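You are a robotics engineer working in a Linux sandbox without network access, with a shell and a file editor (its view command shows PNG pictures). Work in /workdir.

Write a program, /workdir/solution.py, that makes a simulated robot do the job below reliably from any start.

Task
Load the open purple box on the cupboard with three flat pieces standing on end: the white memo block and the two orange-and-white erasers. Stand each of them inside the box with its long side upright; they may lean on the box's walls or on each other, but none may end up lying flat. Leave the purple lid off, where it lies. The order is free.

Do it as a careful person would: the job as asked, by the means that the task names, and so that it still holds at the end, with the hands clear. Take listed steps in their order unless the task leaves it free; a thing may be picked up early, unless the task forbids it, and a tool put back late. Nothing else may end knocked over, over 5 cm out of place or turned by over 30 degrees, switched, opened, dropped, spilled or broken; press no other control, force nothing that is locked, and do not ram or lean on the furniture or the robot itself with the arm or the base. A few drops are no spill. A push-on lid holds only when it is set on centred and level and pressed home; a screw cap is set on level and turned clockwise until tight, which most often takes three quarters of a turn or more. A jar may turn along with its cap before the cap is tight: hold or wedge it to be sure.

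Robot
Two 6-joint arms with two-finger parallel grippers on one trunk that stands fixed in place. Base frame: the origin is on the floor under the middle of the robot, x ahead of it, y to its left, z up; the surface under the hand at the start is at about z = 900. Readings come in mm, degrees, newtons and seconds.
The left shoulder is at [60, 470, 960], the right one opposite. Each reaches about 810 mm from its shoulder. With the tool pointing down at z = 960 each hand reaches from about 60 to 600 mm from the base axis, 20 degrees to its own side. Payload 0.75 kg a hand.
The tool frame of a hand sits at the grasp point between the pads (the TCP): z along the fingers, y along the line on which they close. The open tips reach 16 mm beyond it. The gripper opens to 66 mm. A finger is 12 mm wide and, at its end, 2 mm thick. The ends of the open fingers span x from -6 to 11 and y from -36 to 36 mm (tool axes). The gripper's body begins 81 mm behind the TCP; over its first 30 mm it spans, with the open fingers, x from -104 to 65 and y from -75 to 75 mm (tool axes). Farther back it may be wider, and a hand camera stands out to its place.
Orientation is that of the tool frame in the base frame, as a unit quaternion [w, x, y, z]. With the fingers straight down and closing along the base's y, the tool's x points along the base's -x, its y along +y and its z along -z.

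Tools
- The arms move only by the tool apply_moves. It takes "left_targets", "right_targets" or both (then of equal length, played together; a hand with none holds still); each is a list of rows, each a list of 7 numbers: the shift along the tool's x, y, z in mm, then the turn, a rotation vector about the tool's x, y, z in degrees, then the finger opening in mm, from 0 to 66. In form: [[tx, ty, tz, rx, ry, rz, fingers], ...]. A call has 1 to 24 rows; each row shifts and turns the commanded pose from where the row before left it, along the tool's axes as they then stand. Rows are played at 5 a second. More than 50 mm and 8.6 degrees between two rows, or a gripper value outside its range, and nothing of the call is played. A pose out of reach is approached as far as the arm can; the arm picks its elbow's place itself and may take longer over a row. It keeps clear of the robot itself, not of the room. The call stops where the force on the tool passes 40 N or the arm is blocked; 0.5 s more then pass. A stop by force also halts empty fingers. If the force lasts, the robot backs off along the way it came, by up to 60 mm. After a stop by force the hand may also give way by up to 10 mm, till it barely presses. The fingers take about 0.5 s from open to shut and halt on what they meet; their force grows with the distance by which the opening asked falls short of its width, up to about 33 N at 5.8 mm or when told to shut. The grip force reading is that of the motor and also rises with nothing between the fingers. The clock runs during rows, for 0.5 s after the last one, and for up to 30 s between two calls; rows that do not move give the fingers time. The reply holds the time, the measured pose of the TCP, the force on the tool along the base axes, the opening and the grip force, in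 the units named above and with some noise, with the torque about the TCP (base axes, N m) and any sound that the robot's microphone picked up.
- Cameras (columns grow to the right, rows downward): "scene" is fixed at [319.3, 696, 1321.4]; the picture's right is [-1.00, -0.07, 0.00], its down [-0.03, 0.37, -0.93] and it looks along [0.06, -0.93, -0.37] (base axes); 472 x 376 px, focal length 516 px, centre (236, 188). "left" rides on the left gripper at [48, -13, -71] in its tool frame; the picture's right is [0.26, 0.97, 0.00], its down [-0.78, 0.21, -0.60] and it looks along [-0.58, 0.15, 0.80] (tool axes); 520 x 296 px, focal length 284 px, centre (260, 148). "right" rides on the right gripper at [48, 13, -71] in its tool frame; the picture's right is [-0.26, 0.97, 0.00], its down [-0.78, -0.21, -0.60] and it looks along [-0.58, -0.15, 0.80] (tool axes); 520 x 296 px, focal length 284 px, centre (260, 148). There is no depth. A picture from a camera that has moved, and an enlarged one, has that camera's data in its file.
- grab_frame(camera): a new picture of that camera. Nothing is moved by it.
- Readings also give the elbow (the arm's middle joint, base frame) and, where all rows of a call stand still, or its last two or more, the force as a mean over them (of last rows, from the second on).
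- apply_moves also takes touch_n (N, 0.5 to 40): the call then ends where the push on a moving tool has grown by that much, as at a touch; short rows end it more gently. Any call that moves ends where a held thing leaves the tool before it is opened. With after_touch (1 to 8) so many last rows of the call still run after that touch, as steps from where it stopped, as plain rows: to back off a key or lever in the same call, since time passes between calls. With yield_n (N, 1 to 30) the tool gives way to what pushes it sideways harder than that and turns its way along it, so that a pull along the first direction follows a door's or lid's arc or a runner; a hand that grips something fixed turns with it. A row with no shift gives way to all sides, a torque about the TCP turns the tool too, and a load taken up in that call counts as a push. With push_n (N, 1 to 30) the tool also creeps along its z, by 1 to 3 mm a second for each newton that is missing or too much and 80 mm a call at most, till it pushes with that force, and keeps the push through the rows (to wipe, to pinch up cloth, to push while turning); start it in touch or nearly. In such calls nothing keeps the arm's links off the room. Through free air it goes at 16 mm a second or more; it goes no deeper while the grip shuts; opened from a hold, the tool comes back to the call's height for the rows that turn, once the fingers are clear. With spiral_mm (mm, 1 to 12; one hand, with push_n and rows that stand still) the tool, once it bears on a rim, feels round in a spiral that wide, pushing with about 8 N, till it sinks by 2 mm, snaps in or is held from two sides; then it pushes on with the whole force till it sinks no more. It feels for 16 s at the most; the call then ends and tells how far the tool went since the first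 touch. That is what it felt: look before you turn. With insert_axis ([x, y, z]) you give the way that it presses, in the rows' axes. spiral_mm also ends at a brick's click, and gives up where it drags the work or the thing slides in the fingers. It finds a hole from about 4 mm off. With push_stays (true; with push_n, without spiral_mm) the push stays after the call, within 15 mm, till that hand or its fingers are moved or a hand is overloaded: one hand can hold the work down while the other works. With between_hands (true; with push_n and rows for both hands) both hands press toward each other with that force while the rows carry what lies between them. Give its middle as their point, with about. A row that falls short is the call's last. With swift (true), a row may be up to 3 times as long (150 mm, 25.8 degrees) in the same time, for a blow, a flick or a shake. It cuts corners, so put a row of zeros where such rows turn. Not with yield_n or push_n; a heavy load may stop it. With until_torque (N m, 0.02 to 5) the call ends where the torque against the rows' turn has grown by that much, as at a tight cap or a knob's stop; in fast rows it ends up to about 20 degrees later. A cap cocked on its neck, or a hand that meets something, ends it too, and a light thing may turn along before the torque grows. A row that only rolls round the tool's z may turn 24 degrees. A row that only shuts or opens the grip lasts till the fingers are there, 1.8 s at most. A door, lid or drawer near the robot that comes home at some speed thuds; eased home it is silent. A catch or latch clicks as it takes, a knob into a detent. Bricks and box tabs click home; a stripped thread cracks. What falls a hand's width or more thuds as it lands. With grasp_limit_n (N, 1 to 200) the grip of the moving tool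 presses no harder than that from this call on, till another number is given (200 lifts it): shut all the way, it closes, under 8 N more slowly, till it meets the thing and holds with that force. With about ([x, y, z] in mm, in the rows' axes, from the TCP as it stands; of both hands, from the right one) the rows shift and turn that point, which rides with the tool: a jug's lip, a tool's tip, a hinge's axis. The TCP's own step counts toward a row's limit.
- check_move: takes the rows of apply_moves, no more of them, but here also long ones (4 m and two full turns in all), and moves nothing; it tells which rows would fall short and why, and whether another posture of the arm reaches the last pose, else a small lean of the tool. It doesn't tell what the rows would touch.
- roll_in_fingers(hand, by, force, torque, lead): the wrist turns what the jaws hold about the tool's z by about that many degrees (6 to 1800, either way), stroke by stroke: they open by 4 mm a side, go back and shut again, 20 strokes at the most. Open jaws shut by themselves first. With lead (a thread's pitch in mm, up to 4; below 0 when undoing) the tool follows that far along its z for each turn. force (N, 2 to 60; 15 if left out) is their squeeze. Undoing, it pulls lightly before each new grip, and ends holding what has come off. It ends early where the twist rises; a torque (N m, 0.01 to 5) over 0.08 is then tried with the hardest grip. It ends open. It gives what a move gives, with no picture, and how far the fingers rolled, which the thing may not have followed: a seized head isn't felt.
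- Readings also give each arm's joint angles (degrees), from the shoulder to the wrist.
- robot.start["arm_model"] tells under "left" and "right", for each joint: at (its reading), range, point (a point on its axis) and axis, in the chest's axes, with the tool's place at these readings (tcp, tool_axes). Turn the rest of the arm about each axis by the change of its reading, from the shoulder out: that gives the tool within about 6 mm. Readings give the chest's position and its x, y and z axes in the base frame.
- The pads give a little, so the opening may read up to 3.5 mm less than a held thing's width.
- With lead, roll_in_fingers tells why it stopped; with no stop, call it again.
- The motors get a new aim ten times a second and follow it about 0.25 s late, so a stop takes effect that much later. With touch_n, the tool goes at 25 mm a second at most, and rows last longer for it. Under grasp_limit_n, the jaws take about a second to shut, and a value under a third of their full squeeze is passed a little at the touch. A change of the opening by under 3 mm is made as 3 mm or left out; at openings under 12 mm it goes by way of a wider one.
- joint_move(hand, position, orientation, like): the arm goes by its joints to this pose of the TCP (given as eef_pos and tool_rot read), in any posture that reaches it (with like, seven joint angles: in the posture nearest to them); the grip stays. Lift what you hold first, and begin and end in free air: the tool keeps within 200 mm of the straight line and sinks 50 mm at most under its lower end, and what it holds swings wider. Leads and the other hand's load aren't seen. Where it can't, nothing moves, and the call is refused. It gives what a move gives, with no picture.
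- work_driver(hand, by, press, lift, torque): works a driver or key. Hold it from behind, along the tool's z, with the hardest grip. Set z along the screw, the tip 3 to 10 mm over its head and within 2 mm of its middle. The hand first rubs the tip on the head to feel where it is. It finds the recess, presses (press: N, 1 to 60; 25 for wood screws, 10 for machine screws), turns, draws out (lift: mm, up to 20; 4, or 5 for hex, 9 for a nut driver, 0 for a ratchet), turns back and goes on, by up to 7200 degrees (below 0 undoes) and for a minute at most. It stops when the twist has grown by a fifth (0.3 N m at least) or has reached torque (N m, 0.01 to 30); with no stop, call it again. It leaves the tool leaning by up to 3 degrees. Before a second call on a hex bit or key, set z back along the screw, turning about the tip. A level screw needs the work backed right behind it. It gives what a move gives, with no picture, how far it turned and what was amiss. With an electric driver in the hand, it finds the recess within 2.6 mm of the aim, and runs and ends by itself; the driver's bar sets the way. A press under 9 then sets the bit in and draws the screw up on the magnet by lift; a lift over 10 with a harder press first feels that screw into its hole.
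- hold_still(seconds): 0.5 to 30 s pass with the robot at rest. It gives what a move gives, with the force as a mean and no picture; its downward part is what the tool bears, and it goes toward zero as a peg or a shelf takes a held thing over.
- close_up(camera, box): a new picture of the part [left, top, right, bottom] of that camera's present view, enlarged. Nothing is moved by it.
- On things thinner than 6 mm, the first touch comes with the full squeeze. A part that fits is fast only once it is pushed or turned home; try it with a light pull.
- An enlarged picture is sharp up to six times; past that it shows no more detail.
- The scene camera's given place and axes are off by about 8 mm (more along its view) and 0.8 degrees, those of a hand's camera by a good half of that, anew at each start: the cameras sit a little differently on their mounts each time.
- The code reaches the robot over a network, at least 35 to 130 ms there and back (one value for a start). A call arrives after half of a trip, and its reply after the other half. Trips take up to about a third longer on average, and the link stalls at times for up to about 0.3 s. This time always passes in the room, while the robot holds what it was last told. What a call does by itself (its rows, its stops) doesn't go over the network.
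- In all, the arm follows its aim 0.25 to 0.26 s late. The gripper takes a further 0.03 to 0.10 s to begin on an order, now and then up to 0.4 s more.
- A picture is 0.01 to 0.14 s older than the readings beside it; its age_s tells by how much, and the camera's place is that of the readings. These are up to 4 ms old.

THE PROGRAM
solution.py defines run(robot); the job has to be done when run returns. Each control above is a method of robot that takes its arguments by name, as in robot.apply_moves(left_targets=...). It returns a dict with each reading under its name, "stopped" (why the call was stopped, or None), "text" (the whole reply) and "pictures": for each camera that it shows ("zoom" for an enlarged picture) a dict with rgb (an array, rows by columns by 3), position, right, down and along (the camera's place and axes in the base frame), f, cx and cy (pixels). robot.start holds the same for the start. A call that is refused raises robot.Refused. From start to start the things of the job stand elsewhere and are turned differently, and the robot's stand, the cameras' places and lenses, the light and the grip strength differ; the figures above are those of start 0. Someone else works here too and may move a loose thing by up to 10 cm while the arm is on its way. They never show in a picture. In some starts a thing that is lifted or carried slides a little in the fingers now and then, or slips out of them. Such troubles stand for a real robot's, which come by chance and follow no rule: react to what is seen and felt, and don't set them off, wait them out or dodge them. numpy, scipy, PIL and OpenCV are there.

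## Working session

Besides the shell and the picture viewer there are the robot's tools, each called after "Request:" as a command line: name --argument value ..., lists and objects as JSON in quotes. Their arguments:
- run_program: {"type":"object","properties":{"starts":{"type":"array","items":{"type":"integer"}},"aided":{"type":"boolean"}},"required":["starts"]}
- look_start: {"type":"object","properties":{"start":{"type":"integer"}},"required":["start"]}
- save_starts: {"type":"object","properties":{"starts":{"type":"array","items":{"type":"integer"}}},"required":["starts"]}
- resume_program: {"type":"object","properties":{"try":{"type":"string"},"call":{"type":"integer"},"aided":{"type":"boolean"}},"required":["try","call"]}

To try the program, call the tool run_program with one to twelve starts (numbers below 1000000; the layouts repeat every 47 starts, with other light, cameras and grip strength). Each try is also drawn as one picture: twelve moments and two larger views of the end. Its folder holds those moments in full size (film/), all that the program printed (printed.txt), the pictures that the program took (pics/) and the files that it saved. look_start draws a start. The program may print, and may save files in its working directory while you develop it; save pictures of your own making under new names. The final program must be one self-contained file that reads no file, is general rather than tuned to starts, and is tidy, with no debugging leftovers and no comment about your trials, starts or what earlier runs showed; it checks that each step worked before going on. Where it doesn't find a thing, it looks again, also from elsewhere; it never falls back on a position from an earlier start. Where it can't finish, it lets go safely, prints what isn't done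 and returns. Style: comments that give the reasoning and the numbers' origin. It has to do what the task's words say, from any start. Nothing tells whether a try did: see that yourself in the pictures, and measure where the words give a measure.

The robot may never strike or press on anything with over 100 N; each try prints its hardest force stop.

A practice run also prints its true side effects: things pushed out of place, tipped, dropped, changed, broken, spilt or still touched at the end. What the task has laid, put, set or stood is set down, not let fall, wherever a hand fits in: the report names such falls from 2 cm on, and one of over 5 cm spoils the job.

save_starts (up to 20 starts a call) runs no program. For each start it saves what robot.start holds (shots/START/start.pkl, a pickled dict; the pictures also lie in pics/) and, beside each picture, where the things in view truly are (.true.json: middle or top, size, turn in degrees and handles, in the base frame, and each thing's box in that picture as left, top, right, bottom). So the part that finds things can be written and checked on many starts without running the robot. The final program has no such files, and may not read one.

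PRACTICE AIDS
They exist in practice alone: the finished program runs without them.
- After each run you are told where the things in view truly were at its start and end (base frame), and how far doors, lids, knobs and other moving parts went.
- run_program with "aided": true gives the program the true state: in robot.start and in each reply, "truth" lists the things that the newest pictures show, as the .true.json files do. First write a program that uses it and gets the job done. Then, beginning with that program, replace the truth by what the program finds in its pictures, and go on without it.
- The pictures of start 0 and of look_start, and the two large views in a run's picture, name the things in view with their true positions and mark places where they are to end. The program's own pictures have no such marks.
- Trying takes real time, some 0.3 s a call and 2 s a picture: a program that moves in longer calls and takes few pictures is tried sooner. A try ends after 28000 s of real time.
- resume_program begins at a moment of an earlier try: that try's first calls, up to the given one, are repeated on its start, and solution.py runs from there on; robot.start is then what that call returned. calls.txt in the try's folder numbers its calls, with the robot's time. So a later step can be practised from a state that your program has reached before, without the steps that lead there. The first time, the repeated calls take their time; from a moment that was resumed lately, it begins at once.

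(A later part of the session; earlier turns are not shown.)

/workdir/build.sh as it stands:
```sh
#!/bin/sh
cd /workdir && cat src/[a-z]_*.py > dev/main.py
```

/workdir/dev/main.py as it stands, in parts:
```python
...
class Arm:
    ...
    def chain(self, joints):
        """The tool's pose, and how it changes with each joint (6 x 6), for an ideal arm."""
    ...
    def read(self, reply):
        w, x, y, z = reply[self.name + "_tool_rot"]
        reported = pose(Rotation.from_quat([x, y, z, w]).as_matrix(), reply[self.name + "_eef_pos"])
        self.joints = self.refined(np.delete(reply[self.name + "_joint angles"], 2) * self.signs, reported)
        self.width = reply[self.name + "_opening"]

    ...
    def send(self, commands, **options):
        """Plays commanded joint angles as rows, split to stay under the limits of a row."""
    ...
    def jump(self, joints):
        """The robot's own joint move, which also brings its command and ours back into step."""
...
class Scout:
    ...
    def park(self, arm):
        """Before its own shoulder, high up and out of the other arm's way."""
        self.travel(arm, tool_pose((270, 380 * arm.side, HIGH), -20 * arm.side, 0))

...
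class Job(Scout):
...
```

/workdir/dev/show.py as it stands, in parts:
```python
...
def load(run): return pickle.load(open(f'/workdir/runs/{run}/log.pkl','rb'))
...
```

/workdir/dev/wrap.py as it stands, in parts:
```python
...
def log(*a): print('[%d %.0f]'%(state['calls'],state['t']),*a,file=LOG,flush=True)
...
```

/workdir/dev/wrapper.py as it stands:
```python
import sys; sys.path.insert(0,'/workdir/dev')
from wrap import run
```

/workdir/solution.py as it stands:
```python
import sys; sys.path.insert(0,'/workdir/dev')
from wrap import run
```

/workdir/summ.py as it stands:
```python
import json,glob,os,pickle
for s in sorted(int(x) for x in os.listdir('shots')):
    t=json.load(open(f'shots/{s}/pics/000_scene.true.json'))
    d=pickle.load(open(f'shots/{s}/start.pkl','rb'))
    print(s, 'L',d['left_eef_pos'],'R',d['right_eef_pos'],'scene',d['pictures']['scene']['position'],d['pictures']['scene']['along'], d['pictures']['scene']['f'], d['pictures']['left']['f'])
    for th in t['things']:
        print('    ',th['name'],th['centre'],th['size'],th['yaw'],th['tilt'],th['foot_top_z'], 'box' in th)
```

```bash
cd /workdir; ./build.sh; cp dev/main.py solution.py; python3 summ.py
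```

```text
0 L [273.4, 97.1, 1089.5] R [273.3, -98.9, 1090.0] scene [ 319.3  696.  1321.4] [ 0.0643 -0.9265 -0.3707] 516.5 283.8
     memo block [479.0, 24.0, 907.0] [58.0, 82.0, 14.0] 42.0 0 [900.0, 914.0] True
     eraser [353.0, 144.0, 906.0] [62.0, 22.0, 12.0] 24.0 0 [900.0, 912.0] True
     eraser [429.0, -72.0, 906.0] [62.0, 22.0, 12.0] 106.0 0 [900.0, 912.0] True
     slot box [540.0, -116.0, 929.0] [100.0, 102.0, 59.0] 82.0 0 [900.0, 959.0] True
     slotted lid [580.0, -240.0, 904.0] [100.0, 102.0, 8.0] 0.0 0 [900.0, 908.0] False
     notebook [580.0, 330.0, 906.0] [155.0, 210.0, 13.0] 90.0 0 [900.0, 913.0] False
1 L [300.2, 188.4, 1091.0] R [265.8, -117.4, 1089.8] scene [ 510.2 -720.7 1282.8] [-0.1738  0.9324 -0.3169] 516.2 283.8
     memo block [627.0, 185.0, 907.0] [58.0, 82.0, 14.0] 126.0 0 [900.0, 914.0] True
     eraser [310.0, 53.0, 906.0] [62.0, 22.0, 12.0] 89.0 0 [900.0, 912.0] True
     eraser [455.0, -31.0, 906.0] [62.0, 22.0, 12.0] 36.0 0 [900.0, 912.0] True
     slotted lid [580.0, -190.0, 904.0] [100.0, 102.0, 8.0] 0.0 0 [900.0, 908.0] True
     notebook [580.0, 380.0, 906.0] [155.0, 210.0, 13.0] 90.0 0 [900.0, 913.0] True
     slot box [621.0, -45.0, 929.0] [100.0, 102.0, 59.0] -141.0 0 [900.0, 959.0] True
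     book [543.0, 526.0, 1017.0] [32.0, 160.0, 235.0] -90.0 0 [900.0, 1135.0] True
     glue stick [380.0, 600.0, 948.0] [25.0, 24.0, 97.0] 0.0 0 [900.0, 997.0] True
3 L [311.9, 168.7, 1089.9] R [280.4, -75.1, 1088.9] scene [  65.8  734.2 1212.6] [ 0.4786 -0.8554 -0.1983] 516.5 283.8
     memo block [572.0, 106.0, 907.0] [58.0, 82.0, 14.0] -72.0 0 [900.0, 914.0] True
     eraser [481.0, 172.0, 906.0] [62.0, 22.0, 12.0] 134.0 0 [900.0, 912.0] True
     eraser [347.0, -57.0, 906.0] [62.0, 22.0, 12.0] 134.0 0 [900.0, 912.0] True
     slot box [576.0, -11.0, 929.0] [100.0, 102.0, 59.0] 169.0 0 [900.0, 959.0] True
     slotted lid [580.0, -190.0, 904.0] [100.0, 102.0, 8.0] 0.0 0 [900.0, 908.0] True
     notebook [580.0, 380.0, 906.0] [155.0, 210.0, 13.0] 90.0 0 [900.0, 913.0] True
     book [543.0, 526.0, 1017.0] [32.0, 160.0, 235.0] -90.0 0 [900.0, 1135.0] False
4 L [267.2, 114.1, 1121.3] R [281.5, -70.0, 1089.1] scene [ 214.3  755.  1368.6] [ 0.3178 -0.8777 -0.3585] 488.9 283.8
     memo block [701.0, 161.0, 907.0] [58.0, 82.0, 14.0] 58.0 0 [900.0, 914.0] True
     eraser [433.0, 63.0, 906.0] [62.0, 22.0, 12.0] 173.0 0 [900.0, 912.0] True
     eraser [445.0, -32.0, 906.0] [62.0, 22.0, 12.0] 88.0 0 [900.0, 912.0] True
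     slot box [639.0, 8.0, 929.0] [100.0, 102.0, 59.0] 46.0 0 [900.0, 959.0] True
     slotted lid [630.0, -240.0, 904.0] [100.0, 102.0, 8.0] 0.0 0 [900.0, 908.0] True
6 L [284.8, 210.9, 1142.2] R [300.6, -470.0, 1157.5] scene [ -15.5  752.7 1251.5] [ 0.4977 -0.8241 -0.2705] 440.5 283.8
     memo block [613.0, 254.0, 907.0] [58.0, 82.0, 14.0] 153.0 0 [900.0, 914.0] True
     eraser [461.0, 275.0, 906.0] [62.0, 22.0, 12.0] -37.0 0 [900.0, 912.0] True
     eraser [338.0, -12.0, 906.0] [62.0, 22.0, 12.0] 99.0 0 [900.0, 912.0] True
     slot box [499.0, 42.0, 929.0] [100.0, 102.0, 59.0] 9.0 0 [900.0, 959.0] True
     notebook [580.0, 430.0, 906.0] [155.0, 210.0, 13.0] 90.0 0 [900.0, 913.0] True
7 L [371.7, 273.8, 1090.8] R [279.4, -77.0, 1089.1] scene [ 150.7  806.2 1223.8] [ 0.2292 -0.9478 -0.2218] 516.5 283.8
     memo block [433.0, 196.0, 907.0] [58.0, 82.0, 14.0] 160.0 0 [900.0, 914.0] True
     eraser [329.0, 132.0, 906.0] [62.0, 22.0, 12.0] 19.0 0 [900.0, 912.0] True
     eraser [362.0, 8.0, 906.0] [62.0, 22.0, 12.0] -106.0 0 [900.0, 912.0] True
     notebook [580.0, 430.0, 906.0] [155.0, 210.0, 13.0] 90.0 0 [900.0, 913.0] True
     slot box [544.0, 50.0, 929.0] [100.0, 102.0, 59.0] -63.0 0 [900.0, 959.0] True
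     book [543.0, 576.0, 1017.0] [32.0, 160.0, 235.0] -90.0 0 [900.0, 1135.0] False
     slotted lid [580.0, -140.0, 904.0] [100.0, 102.0, 8.0] 0.0 0 [900.0, 908.0] True
     book [543.0, 613.0, 1017.0] [32.0, 160.0, 235.0] -90.0 0 [900.0, 1135.0] False
8 L [377.9, 323.0, 1090.8] R [289.5, -22.4, 1088.9] scene [ 523.6 -605.2 1241.5] [-0.2046  0.9454 -0.2535] 470.0 283.8
     memo block [602.0, 280.0, 907.0] [58.0, 82.0, 14.0] -180.0 0 [900.0, 914.0] True
     eraser [402.0, 119.0, 906.0] [62.0, 22.0, 12.0] -102.0 0 [900.0, 912.0] True
     eraser [345.0, 78.0, 906.0] [62.0, 22.0, 12.0] -53.0 0 [900.0, 912.0] True
     notebook [580.0, 480.0, 906.0] [155.0, 210.0, 13.0] 90.0 0 [900.0, 913.0] True
     slotted lid [580.0, -90.0, 904.0] [100.0, 102.0, 8.0] 0.0 0 [900.0, 908.0] True
     book [543.0, 626.0, 1017.0] [32.0, 160.0, 235.0] -90.0 0 [900.0, 1135.0] True
     book [543.0, 663.0, 1017.0] [32.0, 160.0, 235.0] -90.0 0 [900.0, 1135.0] True
     slot box [640.0, 99.0, 929.0] [100.0, 102.0, 59.0] 53.0 0 [900.0, 959.0] True
     glue stick [380.0, 700.0, 948.0] [25.0, 24.0, 97.0] 0.0 0 [900.0, 997.0] True
     book [543.0, 700.0, 1017.0] [32.0, 160.0, 235.0] -90.0 0 [900.0, 1135.0] True
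9 L [293.9, 750.4, 1076.9] R [284.3, -57.0, 1088.6] scene [-290.6  896.6 1237. ] [ 0.7595 -0.6289 -0.1665] 428.7 283.8
     memo block [561.0, 195.0, 907.0] [58.0, 82.0, 14.0] -107.0 0 [900.0, 914.0] True
     eraser [409.0, 162.0, 906.0] [62.0, 22.0, 12.0] -124.0 0 [900.0, 912.0] True
     eraser [511.0, -184.0, 906.0] [62.0, 22.0, 12.0] -17.0 0 [900.0, 912.0] True
     glue stick [430.0, 650.0, 948.0] [25.0, 24.0, 97.0] 0.0 0 [900.0, 997.0] True
     book [593.0, 650.0, 1017.0] [32.0, 160.0, 235.0] -90.0 0 [900.0, 1135.0] True
     book [593.0, 613.0, 1017.0] [32.0, 160.0, 235.0] -90.0 0 [900.0, 1135.0] True
     book [593.0, 576.0, 1017.0] [32.0, 160.0, 235.0] -90.0 0 [900.0, 1135.0] True
     slot box [560.0, 88.0, 929.0] [100.0, 102.0, 59.0] -93.0 0 [900.0, 959.0] True
     slotted lid [630.0, -140.0, 904.0] [100.0, 102.0, 8.0] 0.0 0 [900.0, 908.0] True
10 L [312.9, 732.8, 1076.0] R [264.5, -118.7, 1131.3] scene [ 373.6 -604.2 1431.9] [-0.019   0.8362 -0.5481] 456.2 283.8
     memo block [628.0, 239.0, 907.0] [58.0, 82.0, 14.0] 43.0 0 [900.0, 914.0] True
     eraser [392.0, 10.0, 906.0] [62.0, 22.0, 12.0] -116.0 0 [900.0, 912.0] True
     eraser [455.0, -172.0, 906.0] [62.0, 22.0, 12.0] -20.0 0 [900.0, 912.0] True
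     glue stick [380.0, 650.0, 948.0] [25.0, 24.0, 97.0] 0.0 0 [900.0, 997.0] True
     book [543.0, 650.0, 1017.0] [32.0, 160.0, 235.0] -90.0 0 [900.0, 1135.0] True
     book [543.0, 613.0, 1017.0] [32.0, 160.0, 235.0] -90.0 0 [900.0, 1135.0] True
     book [543.0, 576.0, 1017.0] [32.0, 160.0, 235.0] -90.0 0 [900.0, 1135.0] True
     slot box [509.0, 33.0, 929.0] [100.0, 102.0, 59.0] 19.0 0 [900.0, 959.0] True
     slotted lid [580.0, -140.0, 904.0] [100.0, 102.0, 8.0] 0.0 0 [900.0, 908.0] True
     notebook [580.0, 430.0, 906.0] [155.0, 210.0, 13.0] 90.0 0 [900.0, 913.0] True
11 L [298.0, 191.9, 1090.8] R [275.0, -93.5, 1090.0] scene [ 552.6 -667.3 1183.2] [-0.2708  0.9439 -0.1887] 516.5 283.8
     memo block [543.0, 164.0, 907.0] [58.0, 82.0, 14.0] -100.0 0 [900.0, 914.0] True
     eraser [411.0, 102.0, 906.0] [62.0, 22.0, 12.0] 141.0 0 [900.0, 912.0] True
     eraser [373.0, 9.0, 906.0] [62.0, 22.0, 12.0] -117.0 0 [900.0, 912.0] True
     slot box [561.0, -46.0, 929.0] [100.0, 102.0, 59.0] 73.0 0 [900.0, 959.0] True
     slotted lid [580.0, -190.0, 904.0] [100.0, 102.0, 8.0] 0.0 0 [900.0, 908.0] True
     notebook [580.0, 380.0, 906.0] [155.0, 210.0, 13.0] 90.0 0 [900.0, 913.0] True
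     book [543.0, 526.0, 1017.0] [32.0, 160.0, 235.0] -90.0 0 [900.0, 1135.0] True
     glue stick [380.0, 600.0, 948.0] [25.0, 24.0, 97.0] 0.0 0 [900.0, 997.0] True
     book [543.0, 563.0, 1017.0] [32.0, 160.0, 235.0] -90.0 0 [900.0, 1135.0] True
12 L [374.3, 283.2, 1090.8] R [300.7, -470.1, 1158.1] scene [-386.7  467.8 1225.3] [ 0.8377 -0.5079 -0.2008] 453.1 283.8
     memo block [633.0, 289.0, 907.0] [58.0, 82.0, 14.0] 102.0 0 [900.0, 914.0] True
     eraser [327.0, 211.0, 906.0] [62.0, 22.0, 12.0] 91.0 0 [900.0, 912.0] True
     eraser [394.0, 46.0, 906.0] [62.0, 22.0, 12.0] -164.0 0 [900.0, 912.0] True
     slot box [633.0, 139.0, 929.0] [100.0, 102.0, 59.0] 173.0 0 [900.0, 959.0] True
     slotted lid [580.0, 10.0, 904.0] [100.0, 102.0, 8.0] 0.0 0 [900.0, 908.0] True
     notebook [580.0, 580.0, 906.0] [155.0, 210.0, 13.0] 90.0 0 [900.0, 913.0] False
13 L [313.1, 166.3, 1090.7] R [273.6, -96.5, 1122.6] scene [  63.7  739.8 1252.2] [ 0.5002 -0.8325 -0.2382] 516.5 283.8
     memo block [619.0, 121.0, 907.0] [58.0, 82.0, 14.0] 3.0 0 [900.0, 914.0] True
     eraser [526.0, 188.0, 906.0] [62.0, 22.0, 12.0] -8.0 0 [900.0, 912.0] True
     eraser [341.0, -67.0, 906.0] [62.0, 22.0, 12.0] -126.0 0 [900.0, 912.0] True
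     slot box [557.0, -22.0, 929.0] [100.0, 102.0, 59.0] 48.0 0 [900.0, 959.0] True
     slotted lid [580.0, -190.0, 904.0] [100.0, 102.0, 8.0] 0.0 0 [900.0, 908.0] True
     notebook [580.0, 380.0, 906.0] [155.0, 210.0, 13.0] 90.0 0 [900.0, 913.0] True
     book [543.0, 526.0, 1017.0] [32.0, 160.0, 235.0] -90.0 0 [900.0, 1135.0] False
15 L [311.8, 169.1, 1090.6] R [278.0, -84.6, 1089.5] scene [ 370.8 -608.9 1380.6] [-0.0274  0.8932 -0.4488] 505.4 283.8
     memo block [533.0, 240.0, 907.0] [58.0, 82.0, 14.0] 148.0 0 [900.0, 914.0] True
     eraser [536.0, 143.0, 906.0] [62.0, 22.0, 12.0] 27.0 0 [900.0, 912.0] True
     eraser [388.0, -55.0, 906.0] [62.0, 22.0, 12.0] 112.0 0 [900.0, 912.0] True
     slot box [590.0, 28.0, 929.0] [100.0, 102.0, 59.0] -107.0 0 [900.0, 959.0] True
     slotted lid [580.0, -190.0, 904.0] [100.0, 102.0, 8.0] 0.0 0 [900.0, 908.0] True
     notebook [580.0, 380.0, 906.0] [155.0, 210.0, 13.0] 90.0 0 [900.0, 913.0] True
     book [543.0, 526.0, 1017.0] [32.0, 160.0, 235.0] -90.0 0 [900.0, 1135.0] True
16 L [358.6, 680.2, 1076.7] R [300.6, -187.3, 1113.6] scene [ 606.2 -945.2 1530.7] [-0.1816  0.8575 -0.4814] 516.5 283.8
     memo block [474.0, 80.0, 907.0] [58.0, 82.0, 14.0] -68.0 0 [900.0, 914.0] True
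     eraser [376.0, -69.0, 906.0] [62.0, 22.0, 12.0] -45.0 0 [900.0, 912.0] True
     eraser [553.0, -156.0, 906.0] [62.0, 22.0, 12.0] -167.0 0 [900.0, 912.0] True
     glue stick [380.0, 500.0, 948.0] [25.0, 24.0, 97.0] 0.0 0 [900.0, 997.0] True
     book [543.0, 500.0, 1017.0] [32.0, 160.0, 235.0] -90.0 0 [900.0, 1135.0] True
     book [543.0, 463.0, 1017.0] [32.0, 160.0, 235.0] -90.0 0 [900.0, 1135.0] True
     book [543.0, 426.0, 1017.0] [32.0, 160.0, 235.0] -90.0 0 [900.0, 1135.0] True
     slotted lid [580.0, -290.0, 904.0] [100.0, 102.0, 8.0] 0.0 0 [900.0, 908.0] True
     slot box [661.0, -133.0, 929.0] [100.0, 102.0, 59.0] -167.0 0 [900.0, 959.0] True
17 L [308.7, 174.3, 1090.3] R [280.3, -74.8, 1089.8] scene [ 623.1  696.6 1352.7] [-0.3088 -0.8514 -0.4239] 500.7 283.8
     memo block [407.0, 183.0, 907.0] [58.0, 82.0, 14.0] -78.0 0 [900.0, 914.0] True
     eraser [506.0, 168.0, 906.0] [62.0, 22.0, 12.0] 45.0 0 [900.0, 912.0] True
     eraser [398.0, -224.0, 906.0] [62.0, 22.0, 12.0] 94.0 0 [900.0, 912.0] True
     slotted lid [580.0, -190.0, 904.0] [100.0, 102.0, 8.0] 0.0 0 [900.0, 908.0] True
     slot box [617.0, -23.0, 929.0] [100.0, 102.0, 59.0] 148.0 0 [900.0, 959.0] True
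     notebook [580.0, 380.0, 906.0] [155.0, 210.0, 13.0] 90.0 0 [900.0, 913.0] False
     book [543.0, 526.0, 1017.0] [32.0, 160.0, 235.0] -90.0 0 [900.0, 1135.0] True
18 L [274.0, 95.6, 1089.6] R [271.3, -100.2, 1089.6] scene [ 228.5  735.3 1271.7] [ 0.2263 -0.9329 -0.2803] 516.5 283.8
     memo block [402.0, 85.0, 907.0] [58.0, 82.0, 14.0] -93.0 0 [900.0, 914.0] True
     eraser [513.0, 149.0, 906.0] [62.0, 22.0, 12.0] -23.0 0 [900.0, 912.0] True
     eraser [385.0, -143.0, 906.0] [62.0, 22.0, 12.0] -149.0 0 [900.0, 912.0] True
     slotted lid [580.0, -240.0, 904.0] [100.0, 102.0, 8.0] 0.0 0 [900.0, 908.0] True
     notebook [580.0, 330.0, 906.0] [155.0, 210.0, 13.0] 90.0 0 [900.0, 913.0] True
     slot box [681.0, -62.0, 929.0] [100.0, 102.0, 59.0] 61.0 0 [900.0, 959.0] True
19 L [327.3, 260.8, 1127.4] R [287.8, -37.6, 1088.8] scene [ 576.7  830.9 1383.5] [-0.2106 -0.8713 -0.4432] 516.5 283.8
     memo block [646.0, 206.0, 907.0] [58.0, 82.0, 14.0] -45.0 0 [900.0, 914.0] True
     eraser [339.0, 197.0, 906.0] [62.0, 22.0, 12.0] -63.0 0 [900.0, 912.0] True
     eraser [341.0, 58.0, 906.0] [62.0, 22.0, 12.0] 118.0 0 [900.0, 912.0] True
     slot box [491.0, 78.0, 929.0] [100.0, 102.0, 59.0] -1.0 0 [900.0, 959.0] True
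     slotted lid [580.0, -90.0, 904.0] [100.0, 102.0, 8.0] 0.0 0 [900.0, 908.0] True
     notebook [580.0, 480.0, 906.0] [155.0, 210.0, 13.0] 90.0 0 [900.0, 913.0] False
     book [543.0, 626.0, 1017.0] [32.0, 160.0, 235.0] -90.0 0 [900.0, 1135.0] True
```

Request:
run_program --starts '[8]'

```text
start 8: the program ran to its end; ended at 45 s after 52 calls; force stops 0; side effects: none; picture: runs/013_start8/film.png
truly, at the start (base frame, mm): memo block middle [602.0, 280.0, 907.0], turned -180.0 degrees; eraser middle [402.0, 119.0, 906.0], turned -102.0 degrees; eraser middle [345.0, 78.0, 906.0], turned -53.0 degrees; notebook middle [580.0, 480.0, 906.0], turned 90.0 degrees; slotted lid middle [580.0, -90.0, 904.0], turned 0.0 degrees; book middle [543.0, 626.0, 1017.0], turned -90.0 degrees; book middle [543.0, 663.0, 1017.0], turned -90.0 degrees; slot box middle [640.0, 99.0, 929.0], turned 53.0 degrees; glue stick middle [380.0, 700.0, 948.0], turned 0.0 degrees; book middle [543.0, 700.0, 1017.0], turned -90.0 degrees
truly, at the end (base frame, mm): memo block middle [602.0, 280.0, 907.0], turned -180.0 degrees; slot box top [640.0, 99.0, 904.0], turned 53.0 degrees; eraser middle [402.0, 119.0, 906.0], turned -102.0 degrees; eraser middle [345.0, 78.0, 906.0], turned -53.0 degrees; book middle [543.0, 626.0, 1017.0], turned -90.0 degrees; glue stick middle [380.0, 700.0, 948.0], turned 0.0 degrees; notebook middle [580.0, 480.0, 906.0], turned 90.0 degrees; book middle [543.0, 663.0, 1017.0], turned -90.0 degrees; book middle [543.0, 700.0, 1017.0], turned -90.0 degrees
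Trouble: the right camera does not make out the box
Trouble: the right camera does not make out the box
Trouble: the right camera does not make out the box
Trouble: the right camera does not make out the box
Trouble: the right camera does not make out the box
Trouble: the right camera does not make out the box
```

```bash
cd /workdir; cp dev/wrapper.py solution.py; cat > dev/j1.py <<'E'
import pickle,glob,numpy as np
np.set_printoptions(precision=2,suppress=True,linewidth=160)
for d in sorted(glob.glob('/workdir/runs/011_*')):
    L=pickle.load(open(d+'/log.pkl','rb'))
    print(d)
    for call,name,q0,c0,cs,q1,le in L['sends']:
        if len(cs)==3 and np.abs(cs-c0).max()<1e-9:
            print(call,name[0],'q',np.round(q0),'dq',q1-q0)
E
cd dev; python3 j1.py | head -90; ls ../runs/012_start0; head -c 2500 ../runs/012_start0/log.txt
```

```text
/workdir/runs/011_start0
82 r q [ 79.  42.  50. -38.  66.  62.] dq [ 0.1   0.21 -0.38 -0.36  0.07  0.01]
92 r q [ 77.  43.  35. -36.  78.  51.] dq [-0.    0.07 -1.08 -0.09  0.68 -0.31]
95 r q [ 80.  43.  48. -40.  68.  61.] dq [ 0.02  0.05 -0.03  0.34  0.05 -0.31]
99 r q [ 80.  44.  34. -38.  79.  54.] dq [ 0.01 -0.03  0.1   0.   -0.05  0.13]
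102 r q [ 77.  29.  70. -38.  65.  68.] dq [-0.01 -0.04  0.03  0.    0.   -0.01]
118 r q [ 74.  38.  68. -39.  59.  69.] dq [-0.02  0.16 -0.27 -0.02  0.02 -0.01]
147 r q [ 29.  35.  72.  47.  54. 100.] dq [ 0.05  0.19  0.08 -1.51  0.66  0.41]
150 r q [ 21.  23.  75.  44.  66. 102.] dq [-0.01 -0.2  -0.19 -0.19  0.04  0.31]
183 l q [-52.  38.  51.  -7.  69.  26.] dq [-0.02  0.01 -0.04 -0.14 -0.1   0.  ]
197 l q [-54.  46.  50.  -6.  61.  25.] dq [-0.04 -0.04 -0.01  0.2  -0.06 -0.07]
210 l q [-63.  44.  54.  22.  65. -45.] dq [ 0.11  0.03  0.03 -0.29 -0.08  0.07]
217 r q [ 70.  39.  53. -40.  88.  90.] dq [ 0.01  0.21 -0.51 -0.03  0.06  0.06]
229 r q [ 66.  42.  61. -42.  78.  92.] dq [-0.03  0.09 -0.03 -0.04 -0.34 -0.27]
280 r q [  49.   40.   58.  -50.   61. -108.] dq [-0.29  0.27 -0.05  0.43 -0.19 -0.13]
283 r q [  56.   29.   61.  -50.   72. -108.] dq [-0.02 -0.21 -0.07  0.17 -0.   -0.  ]
292 l q [-48.  23.  74.   4.  58.   3.] dq [ 0.01  0.04 -0.05  0.17 -0.19 -0.01]
304 l q [-48.  32.  75.   3.  48.   3.] dq [ 0.11 -0.04  0.07 -0.12 -0.04  0.25]
311 l q [-48.  29.  56.   4.  71.   2.] dq [ 0.02  0.03 -0.12 -0.2   0.09  0.02]
318 l q [-46.  11.  92.   0.  51.  10.] dq [ 0.03  0.03 -0.01  0.02  0.03 -0.01]
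335 l q [-47.  20.  93.  -0.  41.  10.] dq [-0.16  0.03 -0.05  0.19 -0.31 -0.48]
368 l q [-57.  55.  36.  31.  32. 150.] dq [ 0.14  1.28  0.72 -0.48  0.71 -0.08]
371 l q [-59.  32.  61.  35.  32. 143.] dq [-0.03 -0.07  0.11  0.02  0.06 -0.01]
/workdir/runs/011_start13
91 r q [ 58.  -5. 117.  -6.  31.   8.] dq [ 0.07  0.03  0.05 -0.2  -0.1   0.3 ]
104 r q [ 58.   7. 116.  -8.  19.  10.] dq [ 0.04  0.02 -0.04 -0.04 -0.   -0.04]
128 r q [ 44.  39.  63.   8.  23. 170.] dq [ 0.02  0.22  0.01 -0.19 -0.    0.02]
131 r q [ 43.  20.  79.   9.  27. 169.] dq [-0.   -0.13  0.39 -0.79 -0.03  0.81]
140 l q [-44.   9. 101.  33.  43. -46.] dq [-0.    0.03  0.02 -0.23 -0.13  0.19]
157 l q [-41.  20.  98.  38.  36. -49.] dq [-0.1  -0.05 -0.14  0.19  0.51 -0.4 ]
183 l q [-51.  59.  26.  22.  51. 162.] dq [ 0.14  0.74 -0.9  -0.23 -0.08  0.27]
186 l q [-54.  33.  56.  26.  46. 157.] dq [-0.01 -0.19  0.27 -0.22  0.22 -0.11]
193 l q [-17.  51.  34. -32.  84.  77.] dq [ 0.    0.02 -0.04 -0.01  0.   -0.  ]
210 l q [-21.  57.  34. -32.  76.  77.] dq [ 0.04 -0.04 -0.01 -0.06  0.04  0.48]
242 l q [ -46.   47.   44.    0.   41. -170.] dq [ 0.13 -0.1   0.48 -0.53 -0.39  0.26]
245 l q [ -45.   26.   65.   -1.   41. -169.] dq [ 0.02 -0.08  0.11 -0.03  0.06 -0.  ]
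/workdir/runs/011_start19
97 l q [-51.  -2. 115. -13.  35.  18.] dq [-0.03 -0.07  0.05 -0.32 -0.04  0.09]
110 l q [-54.   9. 114. -12.  22.  17.] dq [ 0.11  0.01  0.01 -0.69  0.02  0.62]
149 l q [-33.  31.  78. -54.  53. -96.] dq [-0.03  0.   -0.07  0.2   0.05 -0.27]
152 l q [ -25.   20.   80.  -50.   65. -100.] dq [ 0.02  0.01 -0.06  0.01  0.09  0.1 ]
159 l q [-29. -20. 131. -30.  44.  50.] dq [-0.14  0.04 -0.01  0.71 -0.03 -0.37]
176 l q [-35.  -8. 135. -39.  25.  59.] dq [ 0.02 -0.03  0.03  0.03  0.09  0.04]
234 l q [-35.  -8. 135. -39.  25.  59.] dq [ 0.01 -0.01  0.04 -1.33 -0.06  1.48]
237 l q [-34. -19. 119. -20.  50.  36.] dq [-0.02 -0.01 -0.31 -0.01  0.53  0.01]
244 l q [-30. -22. 134. -28.  40.  48.] dq [-0.02 -0.01  0.04  0.2  -0.22 -0.41]
261 l q [-35.  -7. 135. -39.  25.  59.] dq [ 0.04  0.03 -0.07  0.02  0.   -0.29]
299 l q [-31.  30.  80. -55.  55. -95.] dq [-0.01 -0.02  0.06 -0.01 -0.09  0.01]
302 l q [-22.  19.  80. -51.  68. -99.] dq [ 0.04 -0.05 -0.11  0.04  0.1  -0.04]
339 l q [-17.  25.  77. -25.  45.  39.] dq [ 0.02  0.02 -0.05 -0.28 -0.39  0.03]
349 l q [-20.  38.  57. -20.  50.  32.] dq [-0.04  0.02 -0.18  0.04 -0.06 -0.05]
357 l q [-40.  47.  34.  31.  93. -83.] dq [-0.01  0.03 -0.06 -0.    0.03  0.  ]
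377 l q [-40.  47.  34.  31.  93. -83.] dq [ 0.    0.03 -0.09  0.   -0.    0.01]
394 l q [-36.  51.  40.  31.  83. -84.] dq [ 0.03  0.38 -0.71 -0.08  0.48  0.23]
451 l q [-36.  53.  37.  31.  84. -84.] dq [ 0.01 -0.05  0.05  0.01 -0.01 -0.06]
460 l q [-40.  49.  31.  31.  93. -82.] dq [ 0.01  0.01  0.    0.   -0.01  0.  ]
474 l q [-36.  52.  39.  31.  83. -84.] dq [ 0.11 -0.13 -0.02 -0.4  -0.07  0.08]
509 l q [-55.  30.  80.  66.  49.  87.] dq [-0.04  0.12 -0.02 -0.66  0.05  0.07]
512 l q [-62.  18.  83.  60.  60.  93.] dq [-0.03 -0.01 -0.12 -0.    0.12 -0.  ]
/workdir/runs/011_start4
70 l q [-63.  17.  88.  33.  59. -70.] dq [-0.08 -0.03  0.05  0.   -0.05  0.  ]
78 l q [-60.  19.  74.  30.  68. -60.] dq [ 0.01 -0.07 -0.19 -0.13  0.23  0.01]
85 l q [-39.  32.  65. -29.  64.  60.] dq [ 0.01  0.   -0.02  0.01 -0.02 -0.19]
96 l q [-43.  40.  63. -30.  57.  60.] dq [ 0.16 -0.26  0.23 -0.55 -0.45  0.06]
127 l q [-39.  52.  40.   8.  38. 172.] dq [-0.01  0.05 -0.19  0.01  0.33  0.  ]
130 l q [-39.  29.  64.   8.  37. 170.] dq [ 0.   -0.02  0.08  0.03 -0.01  0.01]
137 l q [-51.   9.  99.  30.  49. -56.] dq [-0.14 -0.06  0.18  0.44 -0.02 -0.61]
154 l q [-48.  20.  98.  35.  39. -61.] dq [-0.02  0.03  0.02  0.   -0.26  0.18]
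182 l q [ -39.   51.   42.   -6.   37. -172.] dq [-0.    0.02 -0.08  0.    0.07  0.06]
185 l q [ -38.   29.   65.   -8.   35. -171.] dq [-0.01 -0.04  0.11  0.05  0.01 -0.04]
192 l q [-24.  37.  55.  -5.  54.   9.] dq [ 0.02  0.04 -0.08  0.    0.04  0.  ]
204 l q [-24.  50.  45.  -5.  52.   9.] dq [-0.02  0.2  -0.39  0.03 -0.01 -0.03]
calls.txt
film
film.png
pics
printed.txt
probe.pkl
solution.pyhead: cannot open '../runs/012_start0/log.txt' for reading: No such file or directory
```

```bash
cd /workdir; cat runs/012_start0/solution.py | head -60; cat runs/012_start0/printed.txt | head -30
```

```text
import sys; sys.path.insert(0,'/workdir/dev')
import main as m, numpy as np, pickle
def run(robot):
    j=m.Job(robot); out=[]
    for a in j.arms: j.park(a)
    a=j.arms[0]
    for q in ([-57,48,32,26,41,155],[-40,20,95,-30,50,-130]):
        q=np.array(q,float); q[1]-=6; a.jump(q)
        def go(k,d,n=2):
            c=a.command.copy(); c[k]+=d; a.send([c]); r=[a.joints.copy()]
            for i in range(n):
                a.read(robot.hold_still(seconds=.5)); r.append(a.joints.copy())
            out.append((k,d,c,np.array(r)))
        for k in (1,2,0,4):
            go(k,3,4)
            for i in range(9 if k==1 else 5): go(k,-.5 if k in(1,2) else -.2)
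            for i in range(9 if k==1 else 5): go(k,.5 if k in(1,2) else .2)
            go(k,-3,4)
    pickle.dump(out,open('probe.pkl','wb'))
    j.park(a)
```

```bash
cd /workdir; cat > solution.py <<'E'
import sys; sys.path.insert(0,'/workdir/dev')
import main as m, numpy as np, pickle
def run(robot):
    j=m.Job(robot); out=[]
    for a in j.arms: j.park(a)
    a=j.arms[0]
    q=np.array([-57,40,32,26,41,155.]); a.jump(q)
    base=a.command.copy()
    def rec(tag): out.append((tag,a.command.copy(),a.joints.copy()))
    rec('start')
    for n in (1,3,12):
        for i in range(14):
            a.send([a.command]*n); rec('still%d'%n)
    for i in range(6):
        a.read(robot.hold_still(seconds=.5)); rec('hold')
    # same approach repeated
    for rows in (1,4):
      for i in range(12):
        c=base.copy(); c[2]-=4; c[4]-=3; c[3]-=3; c[5]-=3; c[0]-=1; a.send([c]); 
        a.send(list(np.linspace(c,base,rows+1)[1:])); rec('appr%d'%rows)
    for i in range(12):
        c=base.copy(); c[2]-=4; c[4]-=3; c[3]-=3; c[5]-=3; c[0]-=1; a.send([c]); 
        a.send(list(np.linspace(c,base,3)[1:]),touch_n=30); rec('touch')
    r=robot.apply_moves(left_targets=[[0,0,0,0,0,0,66]]); print(r['text'])
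    pickle.dump(out,open('probe.pkl','wb'))
    j.park(a)
E
```

```text
(no output)
```

Request:
run_program --starts '[0]' --aided true

```text
start 0: the program crashed; ended at 181 s after 125 calls; force stops 0; side effects: none; picture: runs/014_start0/film.png
truly, at the start (base frame, mm): memo block middle [479.0, 24.0, 907.0], turned 42.0 degrees; eraser middle [353.0, 144.0, 906.0], turned 24.0 degrees; eraser middle [429.0, -72.0, 906.0], turned 106.0 degrees; slot box middle [540.0, -116.0, 929.0], turned 82.0 degrees; slotted lid middle [580.0, -240.0, 904.0], turned 0.0 degrees; notebook middle [580.0, 330.0, 906.0], turned 90.0 degrees
truly, at the end (base frame, mm): memo block middle [479.0, 24.0, 907.0], turned 42.0 degrees; eraser middle [353.0, 144.0, 906.0], turned 24.0 degrees; eraser middle [429.0, -72.0, 906.0], turned 106.0 degrees; slot box middle [540.0, -116.0, 929.0], turned 82.0 degrees; slotted lid middle [580.0, -240.0, 904.0], turned 0.0 degrees
Traceback (most recent call last):
  File "solution.py", line 23, in run
    a.send(list(np.linspace(c,base,3)[1:]),touch_n=30); rec('touch')
    ~~~~~~^^^^^^^^^^^^^^^^^^^^^^^^^^^^^^^^^^^^^^^^^^^^
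  File "/workdir/dev/main.py", line 578, in send
    raise Trouble(f"the {self.name} arm stopped: {reply['stopped']}")
main.Trouble: the left arm stopped: stopped in row 1 (left hand): the force on the tool changed by as much as was asked; the commanded pose now lies on the row's line, as far along as the tool got
```

```bash
cd /workdir; python3 - <<'E'
s=open('solution.py').read()
a=s.index("    for i in range(12):\n        c=base.copy(); c[2]-=4; c[4]-=3; c[3]-=3; c[5]-=3; c[0]-=1; a.send([c]); \n        a.send(list(np.linspace(c,base,3)")
b=s.index("    r=robot.apply_moves")
open('solution.py','w').write(s[:a]+s[b:])
E
tail -8 solution.py
```

```text
    # same approach repeated
    for rows in (1,4):
      for i in range(12):
        c=base.copy(); c[2]-=4; c[4]-=3; c[3]-=3; c[5]-=3; c[0]-=1; a.send([c]); 
        a.send(list(np.linspace(c,base,rows+1)[1:])); rec('appr%d'%rows)
    r=robot.apply_moves(left_targets=[[0,0,0,0,0,0,66]]); print(r['text'])
    pickle.dump(out,open('probe.pkl','wb'))
    j.park(a)
```

Request:
run_program --starts '[0]' --aided true

```text
start 0: the program ran to its end; ended at 149 s after 106 calls; force stops 0; side effects: none; picture: runs/015_start0/film.png
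truly, at the start (base frame, mm): memo block middle [479.0, 24.0, 907.0], turned 42.0 degrees; eraser middle [353.0, 144.0, 906.0], turned 24.0 degrees; eraser middle [429.0, -72.0, 906.0], turned 106.0 degrees; slot box middle [540.0, -116.0, 929.0], turned 82.0 degrees; slotted lid middle [580.0, -240.0, 904.0], turned 0.0 degrees; notebook middle [580.0, 330.0, 906.0], turned 90.0 degrees
truly, at the end (base frame, mm): memo block middle [479.0, 24.0, 907.0], turned 42.0 degrees; eraser middle [353.0, 144.0, 906.0], turned 24.0 degrees; eraser middle [429.0, -72.0, 906.0], turned 106.0 degrees; book middle [543.0, 476.0, 1017.0], turned -90.0 degrees; notebook middle [580.0, 330.0, 906.0], turned 90.0 degrees; slotted lid middle [580.0, -240.0, 904.0], turned 0.0 degrees
time_s: 144.9
left_eef_pos: [488.7, -94.4, 1173.1]
left_tool_rot: [0.189, 0.762, -0.289, 0.548]
left_ft_force: [-1.3, 2.9, -1.2]
left_mean force: [-1.9, 3.58, -1.48]
left_moment: [-0.22, -0.06, -0.12]
left_opening: 66.1
left_finger_force: 0.1
left_joint angles: [57.4, 40.4, 0.0, 32.4, -26.4, 40.1, -155.1]
left_elbow: [189.2, 268.2, 1150.1]
right_eef_pos: [266.1, -381.6, 1167.1]
right_tool_rot: [0.003, -0.174, 0.985, 0.002]
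right_ft_force: [0.5, -0.7, 0.9]
right_mean force: [0.28, 0.15, -0.25]
right_moment: [0.0, -0.03, -0.02]
right_opening: 66.1
right_finger_force: 0.1
right_joint angles: [23.1, -22.1, 0.0, 91.3, 0.2, 110.4, 3.0]
right_elbow: [6.9, -492.9, 1260.2]
left joints allow a turn about the tool's z of: [20.0, -330.0]
chest position: [-0.1, -0.1, 959.9]
chest axes: [[1.0, 0.0, 0.0], [0.0, 1.0, 0.0], [0.0, 0.0, 1.0]]
```

```bash
cd /workdir; cat > dev/j2.py <<'E'
import pickle,sys,numpy as np
np.set_printoptions(precision=2,suppress=True,linewidth=160)
for tag,c,q in pickle.load(open(sys.argv[1],'rb')): print(tag,q-c)
E
python3 dev/j2.py runs/015_start0/probe.pkl
```

```text
start [-0.01 -0.25  1.97  0.34  0.04 -1.11]
still1 [-0.04 -0.23  1.96  0.64 -0.23 -1.1 ]
still1 [-0.05 -0.23  1.95  0.64 -0.23 -1.1 ]
still1 [-0.05 -0.22  1.95  0.64 -0.25 -1.1 ]
still1 [-0.05 -0.21  1.95  0.62 -0.27 -1.09]
still1 [-0.06 -0.2   1.95  0.62 -0.27 -1.09]
still1 [-0.07 -0.19  1.95  0.62 -0.28 -1.09]
still1 [-0.08 -0.19  1.97  0.59 -0.26 -1.03]
still1 [-0.1  -0.16  1.91  0.62 -0.23 -0.93]
still1 [-0.11 -0.13  1.87  0.64 -0.23 -0.93]
still1 [-0.11 -0.13  1.87  0.64 -0.23 -0.93]
still1 [-0.11 -0.12  1.86  0.64 -0.25 -0.94]
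still1 [-0.12 -0.08  1.8   0.64 -0.23 -0.93]
still1 [-0.12 -0.08  1.8   0.64 -0.23 -0.93]
still1 [-0.12 -0.07  1.78  0.64 -0.24 -0.93]
still3 [-0.12 -0.07  1.78  0.64 -0.32 -0.93]
still3 [-0.12 -0.05  1.75  0.64 -0.32 -0.93]
still3 [-0.12 -0.05  1.76  0.64 -0.31 -0.93]
still3 [-0.12 -0.01  1.71  0.61 -0.3  -0.92]
still3 [-0.13  0.    1.71  0.61 -0.31 -0.92]
still3 [-0.13  0.02  1.7   0.61 -0.32 -0.92]
still3 [-0.12  0.01  1.75  0.61 -0.29 -0.92]
still3 [-0.12  0.04  1.72  0.61 -0.28 -0.92]
still3 [-0.13  0.05  1.72  0.61 -0.29 -0.92]
still3 [-0.13  0.06  1.73  0.61 -0.29 -0.93]
still3 [-0.13  0.07  1.72  0.61 -0.3  -0.93]
still3 [-0.14  0.11  1.65  0.61 -0.28 -0.92]
still3 [-0.14  0.11  1.66  0.61 -0.28 -0.92]
still3 [-0.15  0.15  1.58  0.62 -0.24 -0.92]
still12 [-0.16  0.22  1.52  0.65 -0.3  -0.91]
still12 [-0.16  0.24  1.53  0.65 -0.3  -0.91]
still12 [-0.17  0.3   1.44  0.65 -0.28 -0.91]
still12 [-0.18  0.28  1.51  0.64 -0.21 -0.92]
still12 [-0.18  0.29  1.52  0.6  -0.23 -0.91]
still12 [-0.19  0.35  1.49  0.64 -0.27 -0.92]
still12 [-0.19  0.38  1.48  0.63 -0.25 -0.9 ]
still12 [-0.19  0.4   1.48  0.63 -0.26 -0.9 ]
still12 [-0.2   0.39  1.51  0.63 -0.23 -0.9 ]
still12 [-0.2   0.41  1.51  0.64 -0.24 -0.91]
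still12 [-0.2   0.43  1.5   0.64 -0.21 -0.91]
still12 [-0.2   0.47  1.46  0.64 -0.22 -0.91]
still12 [-0.2   0.47  1.48  0.64 -0.21 -0.91]
still12 [-0.2   0.49  1.48  0.64 -0.22 -0.91]
hold [-0.2   0.48  1.5   0.62 -0.23 -0.89]
hold [-0.2   0.48  1.5   0.62 -0.23 -0.89]
hold [-0.2   0.51  1.47  0.64 -0.24 -0.91]
hold [-0.2   0.52  1.48  0.64 -0.24 -0.91]
hold [-0.2   0.52  1.48  0.64 -0.24 -0.91]
hold [-0.2   0.52  1.48  0.64 -0.23 -0.91]
appr1 [-0.17  0.54  0.54 -0.25 -0.09 -0.32]
appr1 [ 0.06  0.48  2.17 -0.07 -1.15 -0.72]
appr1 [-0.04  0.48  1.2  -0.37 -0.44 -0.18]
appr1 [-0.04  0.59  0.59 -0.18 -0.13 -0.21]
appr1 [-0.26  0.7   1.5   0.23 -0.5  -0.63]
appr1 [-0.1   0.73  0.09 -0.26  0.02  0.18]
appr1 [-0.26  0.89  0.06 -0.01  0.14 -0.28]
appr1 [-0.15  0.79  2.01  0.43 -0.93 -0.92]
appr1 [-0.06  0.78  2.85  0.54 -1.47 -1.39]
appr1 [-0.29  0.76  0.7   0.15 -0.34 -0.77]
appr1 [-0.18  0.74  1.27  0.13 -0.63 -0.81]
appr1 [-0.14  0.72  1.88  0.11 -0.75 -0.73]
appr4 [-0.3   0.71  1.18  0.25 -0.54 -0.68]
appr4 [-0.29  0.73  1.7   0.43 -0.54 -0.91]
appr4 [-0.29  0.75  0.67  0.03 -0.19 -0.61]
appr4 [-0.25  0.78  0.07 -0.37  0.06 -0.12]
appr4 [-0.27  0.76  0.97 -0.06 -0.27 -0.29]
appr4 [-0.16  0.77 -0.26 -0.78  0.22  0.38]
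appr4 [-0.16  0.72  1.2  -0.3  -0.56 -0.41]
appr4 [-0.27  0.77  0.96  0.11 -0.37 -0.61]
appr4 [-0.2   0.76  0.41 -0.36 -0.25 -0.11]
appr4 [-0.18  0.74  1.37  0.02 -0.56 -0.44]
appr4 [-0.24  0.73  1.58 -0.06 -1.16 -0.59]
appr4 [-0.25  0.72  1.3   0.05 -0.42 -0.29]
```

```bash
cd /workdir; cat > solution.py <<'E'
import sys; sys.path.insert(0,'/workdir/dev')
import main as m, numpy as np, pickle
def run(robot):
    j=m.Job(robot); out=[]
    for a in j.arms: j.park(a)
    a=j.arms[0]
    q=np.array([-57,40,32,26,41,155.]); a.jump(q)
    base=a.command.copy()
    def rec(tag): out.append((tag,a.command.copy(),a.joints.copy()))
    rec('start')
    d=np.array([1,0,4,3,3,3.])
    for i in range(8):
        a.send([base-d]); a.send([base]); rec('appr'); a.send([base]*2); rec('   +still')
    for i in range(10):
        a.send([base-d]); a.send([base]*4); rec('withstill')
    for i in range(10):
        a.send([base-d]); a.send([base-d*f for f in (.6,.35,.2,.12,.07,.04,.02,.01,0)]); rec('eased')
    for i in range(10):
        a.send([base-d]); a.send([base-d*f for f in np.linspace(1,0,21)[1:]]); rec('slow')
    for i in range(12):
        a.send([base+d*.01*(i%2)]); rec('tiny')
    pickle.dump(out,open('probe.pkl','wb'))
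    j.park(a)
E
```

```text
(no output)
```

Request:
run_program --starts '[0]' --aided true

```text
start 0: the program ran to its end; ended at 169 s after 105 calls; force stops 0; side effects: none; picture: runs/016_start0/film.png
truly, at the start (base frame, mm): memo block middle [479.0, 24.0, 907.0], turned 42.0 degrees; eraser middle [353.0, 144.0, 906.0], turned 24.0 degrees; eraser middle [429.0, -72.0, 906.0], turned 106.0 degrees; slot box middle [540.0, -116.0, 929.0], turned 82.0 degrees; slotted lid middle [580.0, -240.0, 904.0], turned 0.0 degrees; notebook middle [580.0, 330.0, 906.0], turned 90.0 degrees
truly, at the end (base frame, mm): memo block middle [479.0, 24.0, 907.0], turned 42.0 degrees; eraser middle [353.0, 144.0, 906.0], turned 24.0 degrees; eraser middle [429.0, -72.0, 906.0], turned 106.0 degrees; book middle [543.0, 476.0, 1017.0], turned -90.0 degrees; notebook middle [580.0, 330.0, 906.0], turned 90.0 degrees; slotted lid middle [580.0, -240.0, 904.0], turned 0.0 degrees
```

```bash
cd /workdir; python3 dev/j2.py runs/016_start0/probe.pkl
```

```text
start [ 0.05 -0.29  2.19  0.25 -0.14 -1.  ]
appr [-0.12  0.26  1.17  0.03 -0.73 -0.34]
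   +still [-0.11  0.32  1.18  0.04 -0.64 -0.31]
appr [-0.19  0.31  1.09 -0.16 -0.54 -0.41]
   +still [-0.14  0.35  1.08 -0.08 -0.25 -0.23]
appr [-0.17  0.34  1.35  0.45 -0.89 -1.01]
   +still [-0.02  0.33  1.65  0.24 -0.87 -0.51]
appr [ 0.02  0.34  0.72 -0.38 -0.64  0.09]
   +still [ 0.03  0.36  0.97 -0.36 -0.67  0.07]
appr [-0.21  0.33  1.52  0.11 -0.57 -0.81]
   +still [-0.14  0.37  1.8   0.17 -0.54 -0.47]
appr [-0.24  0.36  2.51  0.56 -1.34 -1.41]
   +still [-0.22  0.29  2.87  0.62 -1.35 -1.43]
appr [-0.22  0.56  0.51  0.05 -0.21 -0.39]
   +still [-0.21  0.85  0.26  0.05  0.21 -0.12]
appr [-0.04  0.88 -0.53 -0.44  0.27 -0.1 ]
   +still [-0.04  0.88 -0.5  -0.25  0.4  -0.11]
withstill [-0.01  0.86 -0.12 -0.18  0.07  0.19]
withstill [-0.2   0.87  1.4   0.16 -0.29 -0.42]
withstill [-0.13  0.88  1.23 -0.2  -0.6  -0.32]
withstill [-0.22  0.88  0.35  0.03  0.15 -0.52]
withstill [-0.17  0.88  0.81  0.   -0.22 -0.43]
withstill [-0.1   0.8   1.48  0.14 -0.63 -0.62]
withstill [-0.36  0.8   1.82  0.92 -0.83 -1.3 ]
withstill [-0.26  0.78  2.38  0.54 -1.05 -1.22]
withstill [-0.25  0.8   1.09  0.24  0.17 -0.42]
withstill [-0.27  0.77  1.54  0.31 -0.48 -0.74]
eased [-0.21  0.73  1.61  0.64 -0.43 -0.89]
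eased [-0.29  0.7   2.06  0.4  -0.46 -0.74]
eased [-0.29  0.75  1.64  0.36 -0.89 -0.59]
eased [-0.4   0.68  1.46  0.36 -0.57 -1.01]
eased [-0.41  0.71  1.58  0.66 -0.53 -0.92]
eased [-0.33  0.68  1.75  0.34 -0.18 -0.52]
eased [-0.39  0.61  2.02  0.66 -0.31 -1.1 ]
eased [-0.3   0.56  2.68  0.24 -0.76 -0.92]
eased [-0.39  0.54  2.04  0.73 -0.3  -0.82]
eased [-0.28  0.48  2.04 -0.16 -0.1  -0.19]
slow [-0.39  0.36  2.26  0.32 -0.46 -0.69]
slow [-0.3   0.29  2.99  0.35 -0.84 -0.79]
slow [-0.32  0.19  3.46  0.41 -1.16 -0.63]
slow [-0.37  0.11  3.31  0.74 -1.12 -1.19]
slow [-0.34  0.01  3.89  0.74 -0.85 -0.82]
slow [-0.3  -0.06  3.76  0.45 -0.96 -0.5 ]
slow [-0.49 -0.22  5.2   1.46 -1.52 -1.61]
slow [-0.34 -0.61  5.1   1.13 -1.75 -1.21]
slow [-0.45 -0.72  5.14  1.47 -1.87 -1.49]
slow [-0.38 -0.83  5.58  1.92 -1.94 -1.71]
tiny [-0.39 -0.82  5.54  1.94 -1.9  -1.72]
tiny [-0.4  -0.84  5.51  1.93 -1.92 -1.82]
tiny [-0.39 -0.87  5.62  1.97 -1.91 -1.79]
tiny [-0.4  -0.87  5.58  1.94 -1.94 -1.82]
tiny [-0.38 -0.89  5.64  1.95 -1.9  -1.79]
tiny [-0.38 -0.89  5.6   1.93 -1.93 -1.82]
tiny [-0.37 -0.91  5.64  1.96 -1.89 -1.79]
tiny [-0.37 -0.96  5.66  1.92 -1.86 -1.82]
tiny [-0.36 -0.95  5.67  1.95 -1.85 -1.78]
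tiny [-0.36 -0.97  5.64  1.92 -1.9  -1.81]
tiny [-0.35 -0.97  5.68  1.95 -1.87 -1.78]
tiny [-0.38 -1.    5.96  1.99 -1.86 -1.95]
```

```bash
cd /workdir; cat > solution.py <<'E'
import sys; sys.path.insert(0,'/workdir/dev')
import main as m, numpy as np, pickle
def run(robot):
    j=m.Job(robot); out=[]
    for a in j.arms: j.park(a)
    a=j.arms[0]
    d=np.array([-1,.5,-1,1,1,1.])
    for q,sets in (([-40,0,85,10,50,0.],((.2,1),(.6,1),(1.5,1),(.6,6))),([-45,25,50,10,45,100.],((.2,1),(.6,1),(.6,6)))):
      for s,rows in sets:
        a.jump(np.array(q)); a.send([a.command+3*d]); a.send([a.command+.5*d])
        for i in range(12):
            c0=a.command.copy(); q0=a.joints.copy()
            a.send(list(np.linspace(c0,c0+s*d,rows+1)[1:])); q1=a.joints.copy(); a.read(robot.hold_still(seconds=.5))
            out.append((q[2],s,rows,c0,a.command.copy(),q0,q1,a.joints.copy(),a.chain(a.joints)[1],a.chain(a.joints)[0]))
    pickle.dump(out,open('probe.pkl','wb'))
    j.park(a)
E
cat > dev/j3.py <<'E'
import pickle,sys,numpy as np,itertools
np.set_printoptions(precision=2,suppress=True,linewidth=160)
for k,g in itertools.groupby(pickle.load(open(sys.argv[1],'rb')),lambda r:r[:3]):
    g=list(g); E=np.array([(r[7]-r[5])-(r[4]-r[3]) for r in g]); C=np.array([np.kron(np.eye(2),r[9][:3,:3].T)@r[8]@e for r,e in zip(g,E)])
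    print(k,'step',np.linalg.norm((g[0][8]@(g[0][4]-g[0][3]))[:3]).round(1)); print('  joint mean',E.mean(0),'sd',E.std(0),' creep',np.abs([r[7]-r[6] for r in g]).mean(0)); print('  cart  mean',C.mean(0),'sd',C.std(0)); print('  elbow',E[:,2],'ac %.2f'%np.corrcoef(E[1:,2],E[:-1,2])[0,1]); print('  wrist',E[:,4])
E
```

```text
(no output)
```

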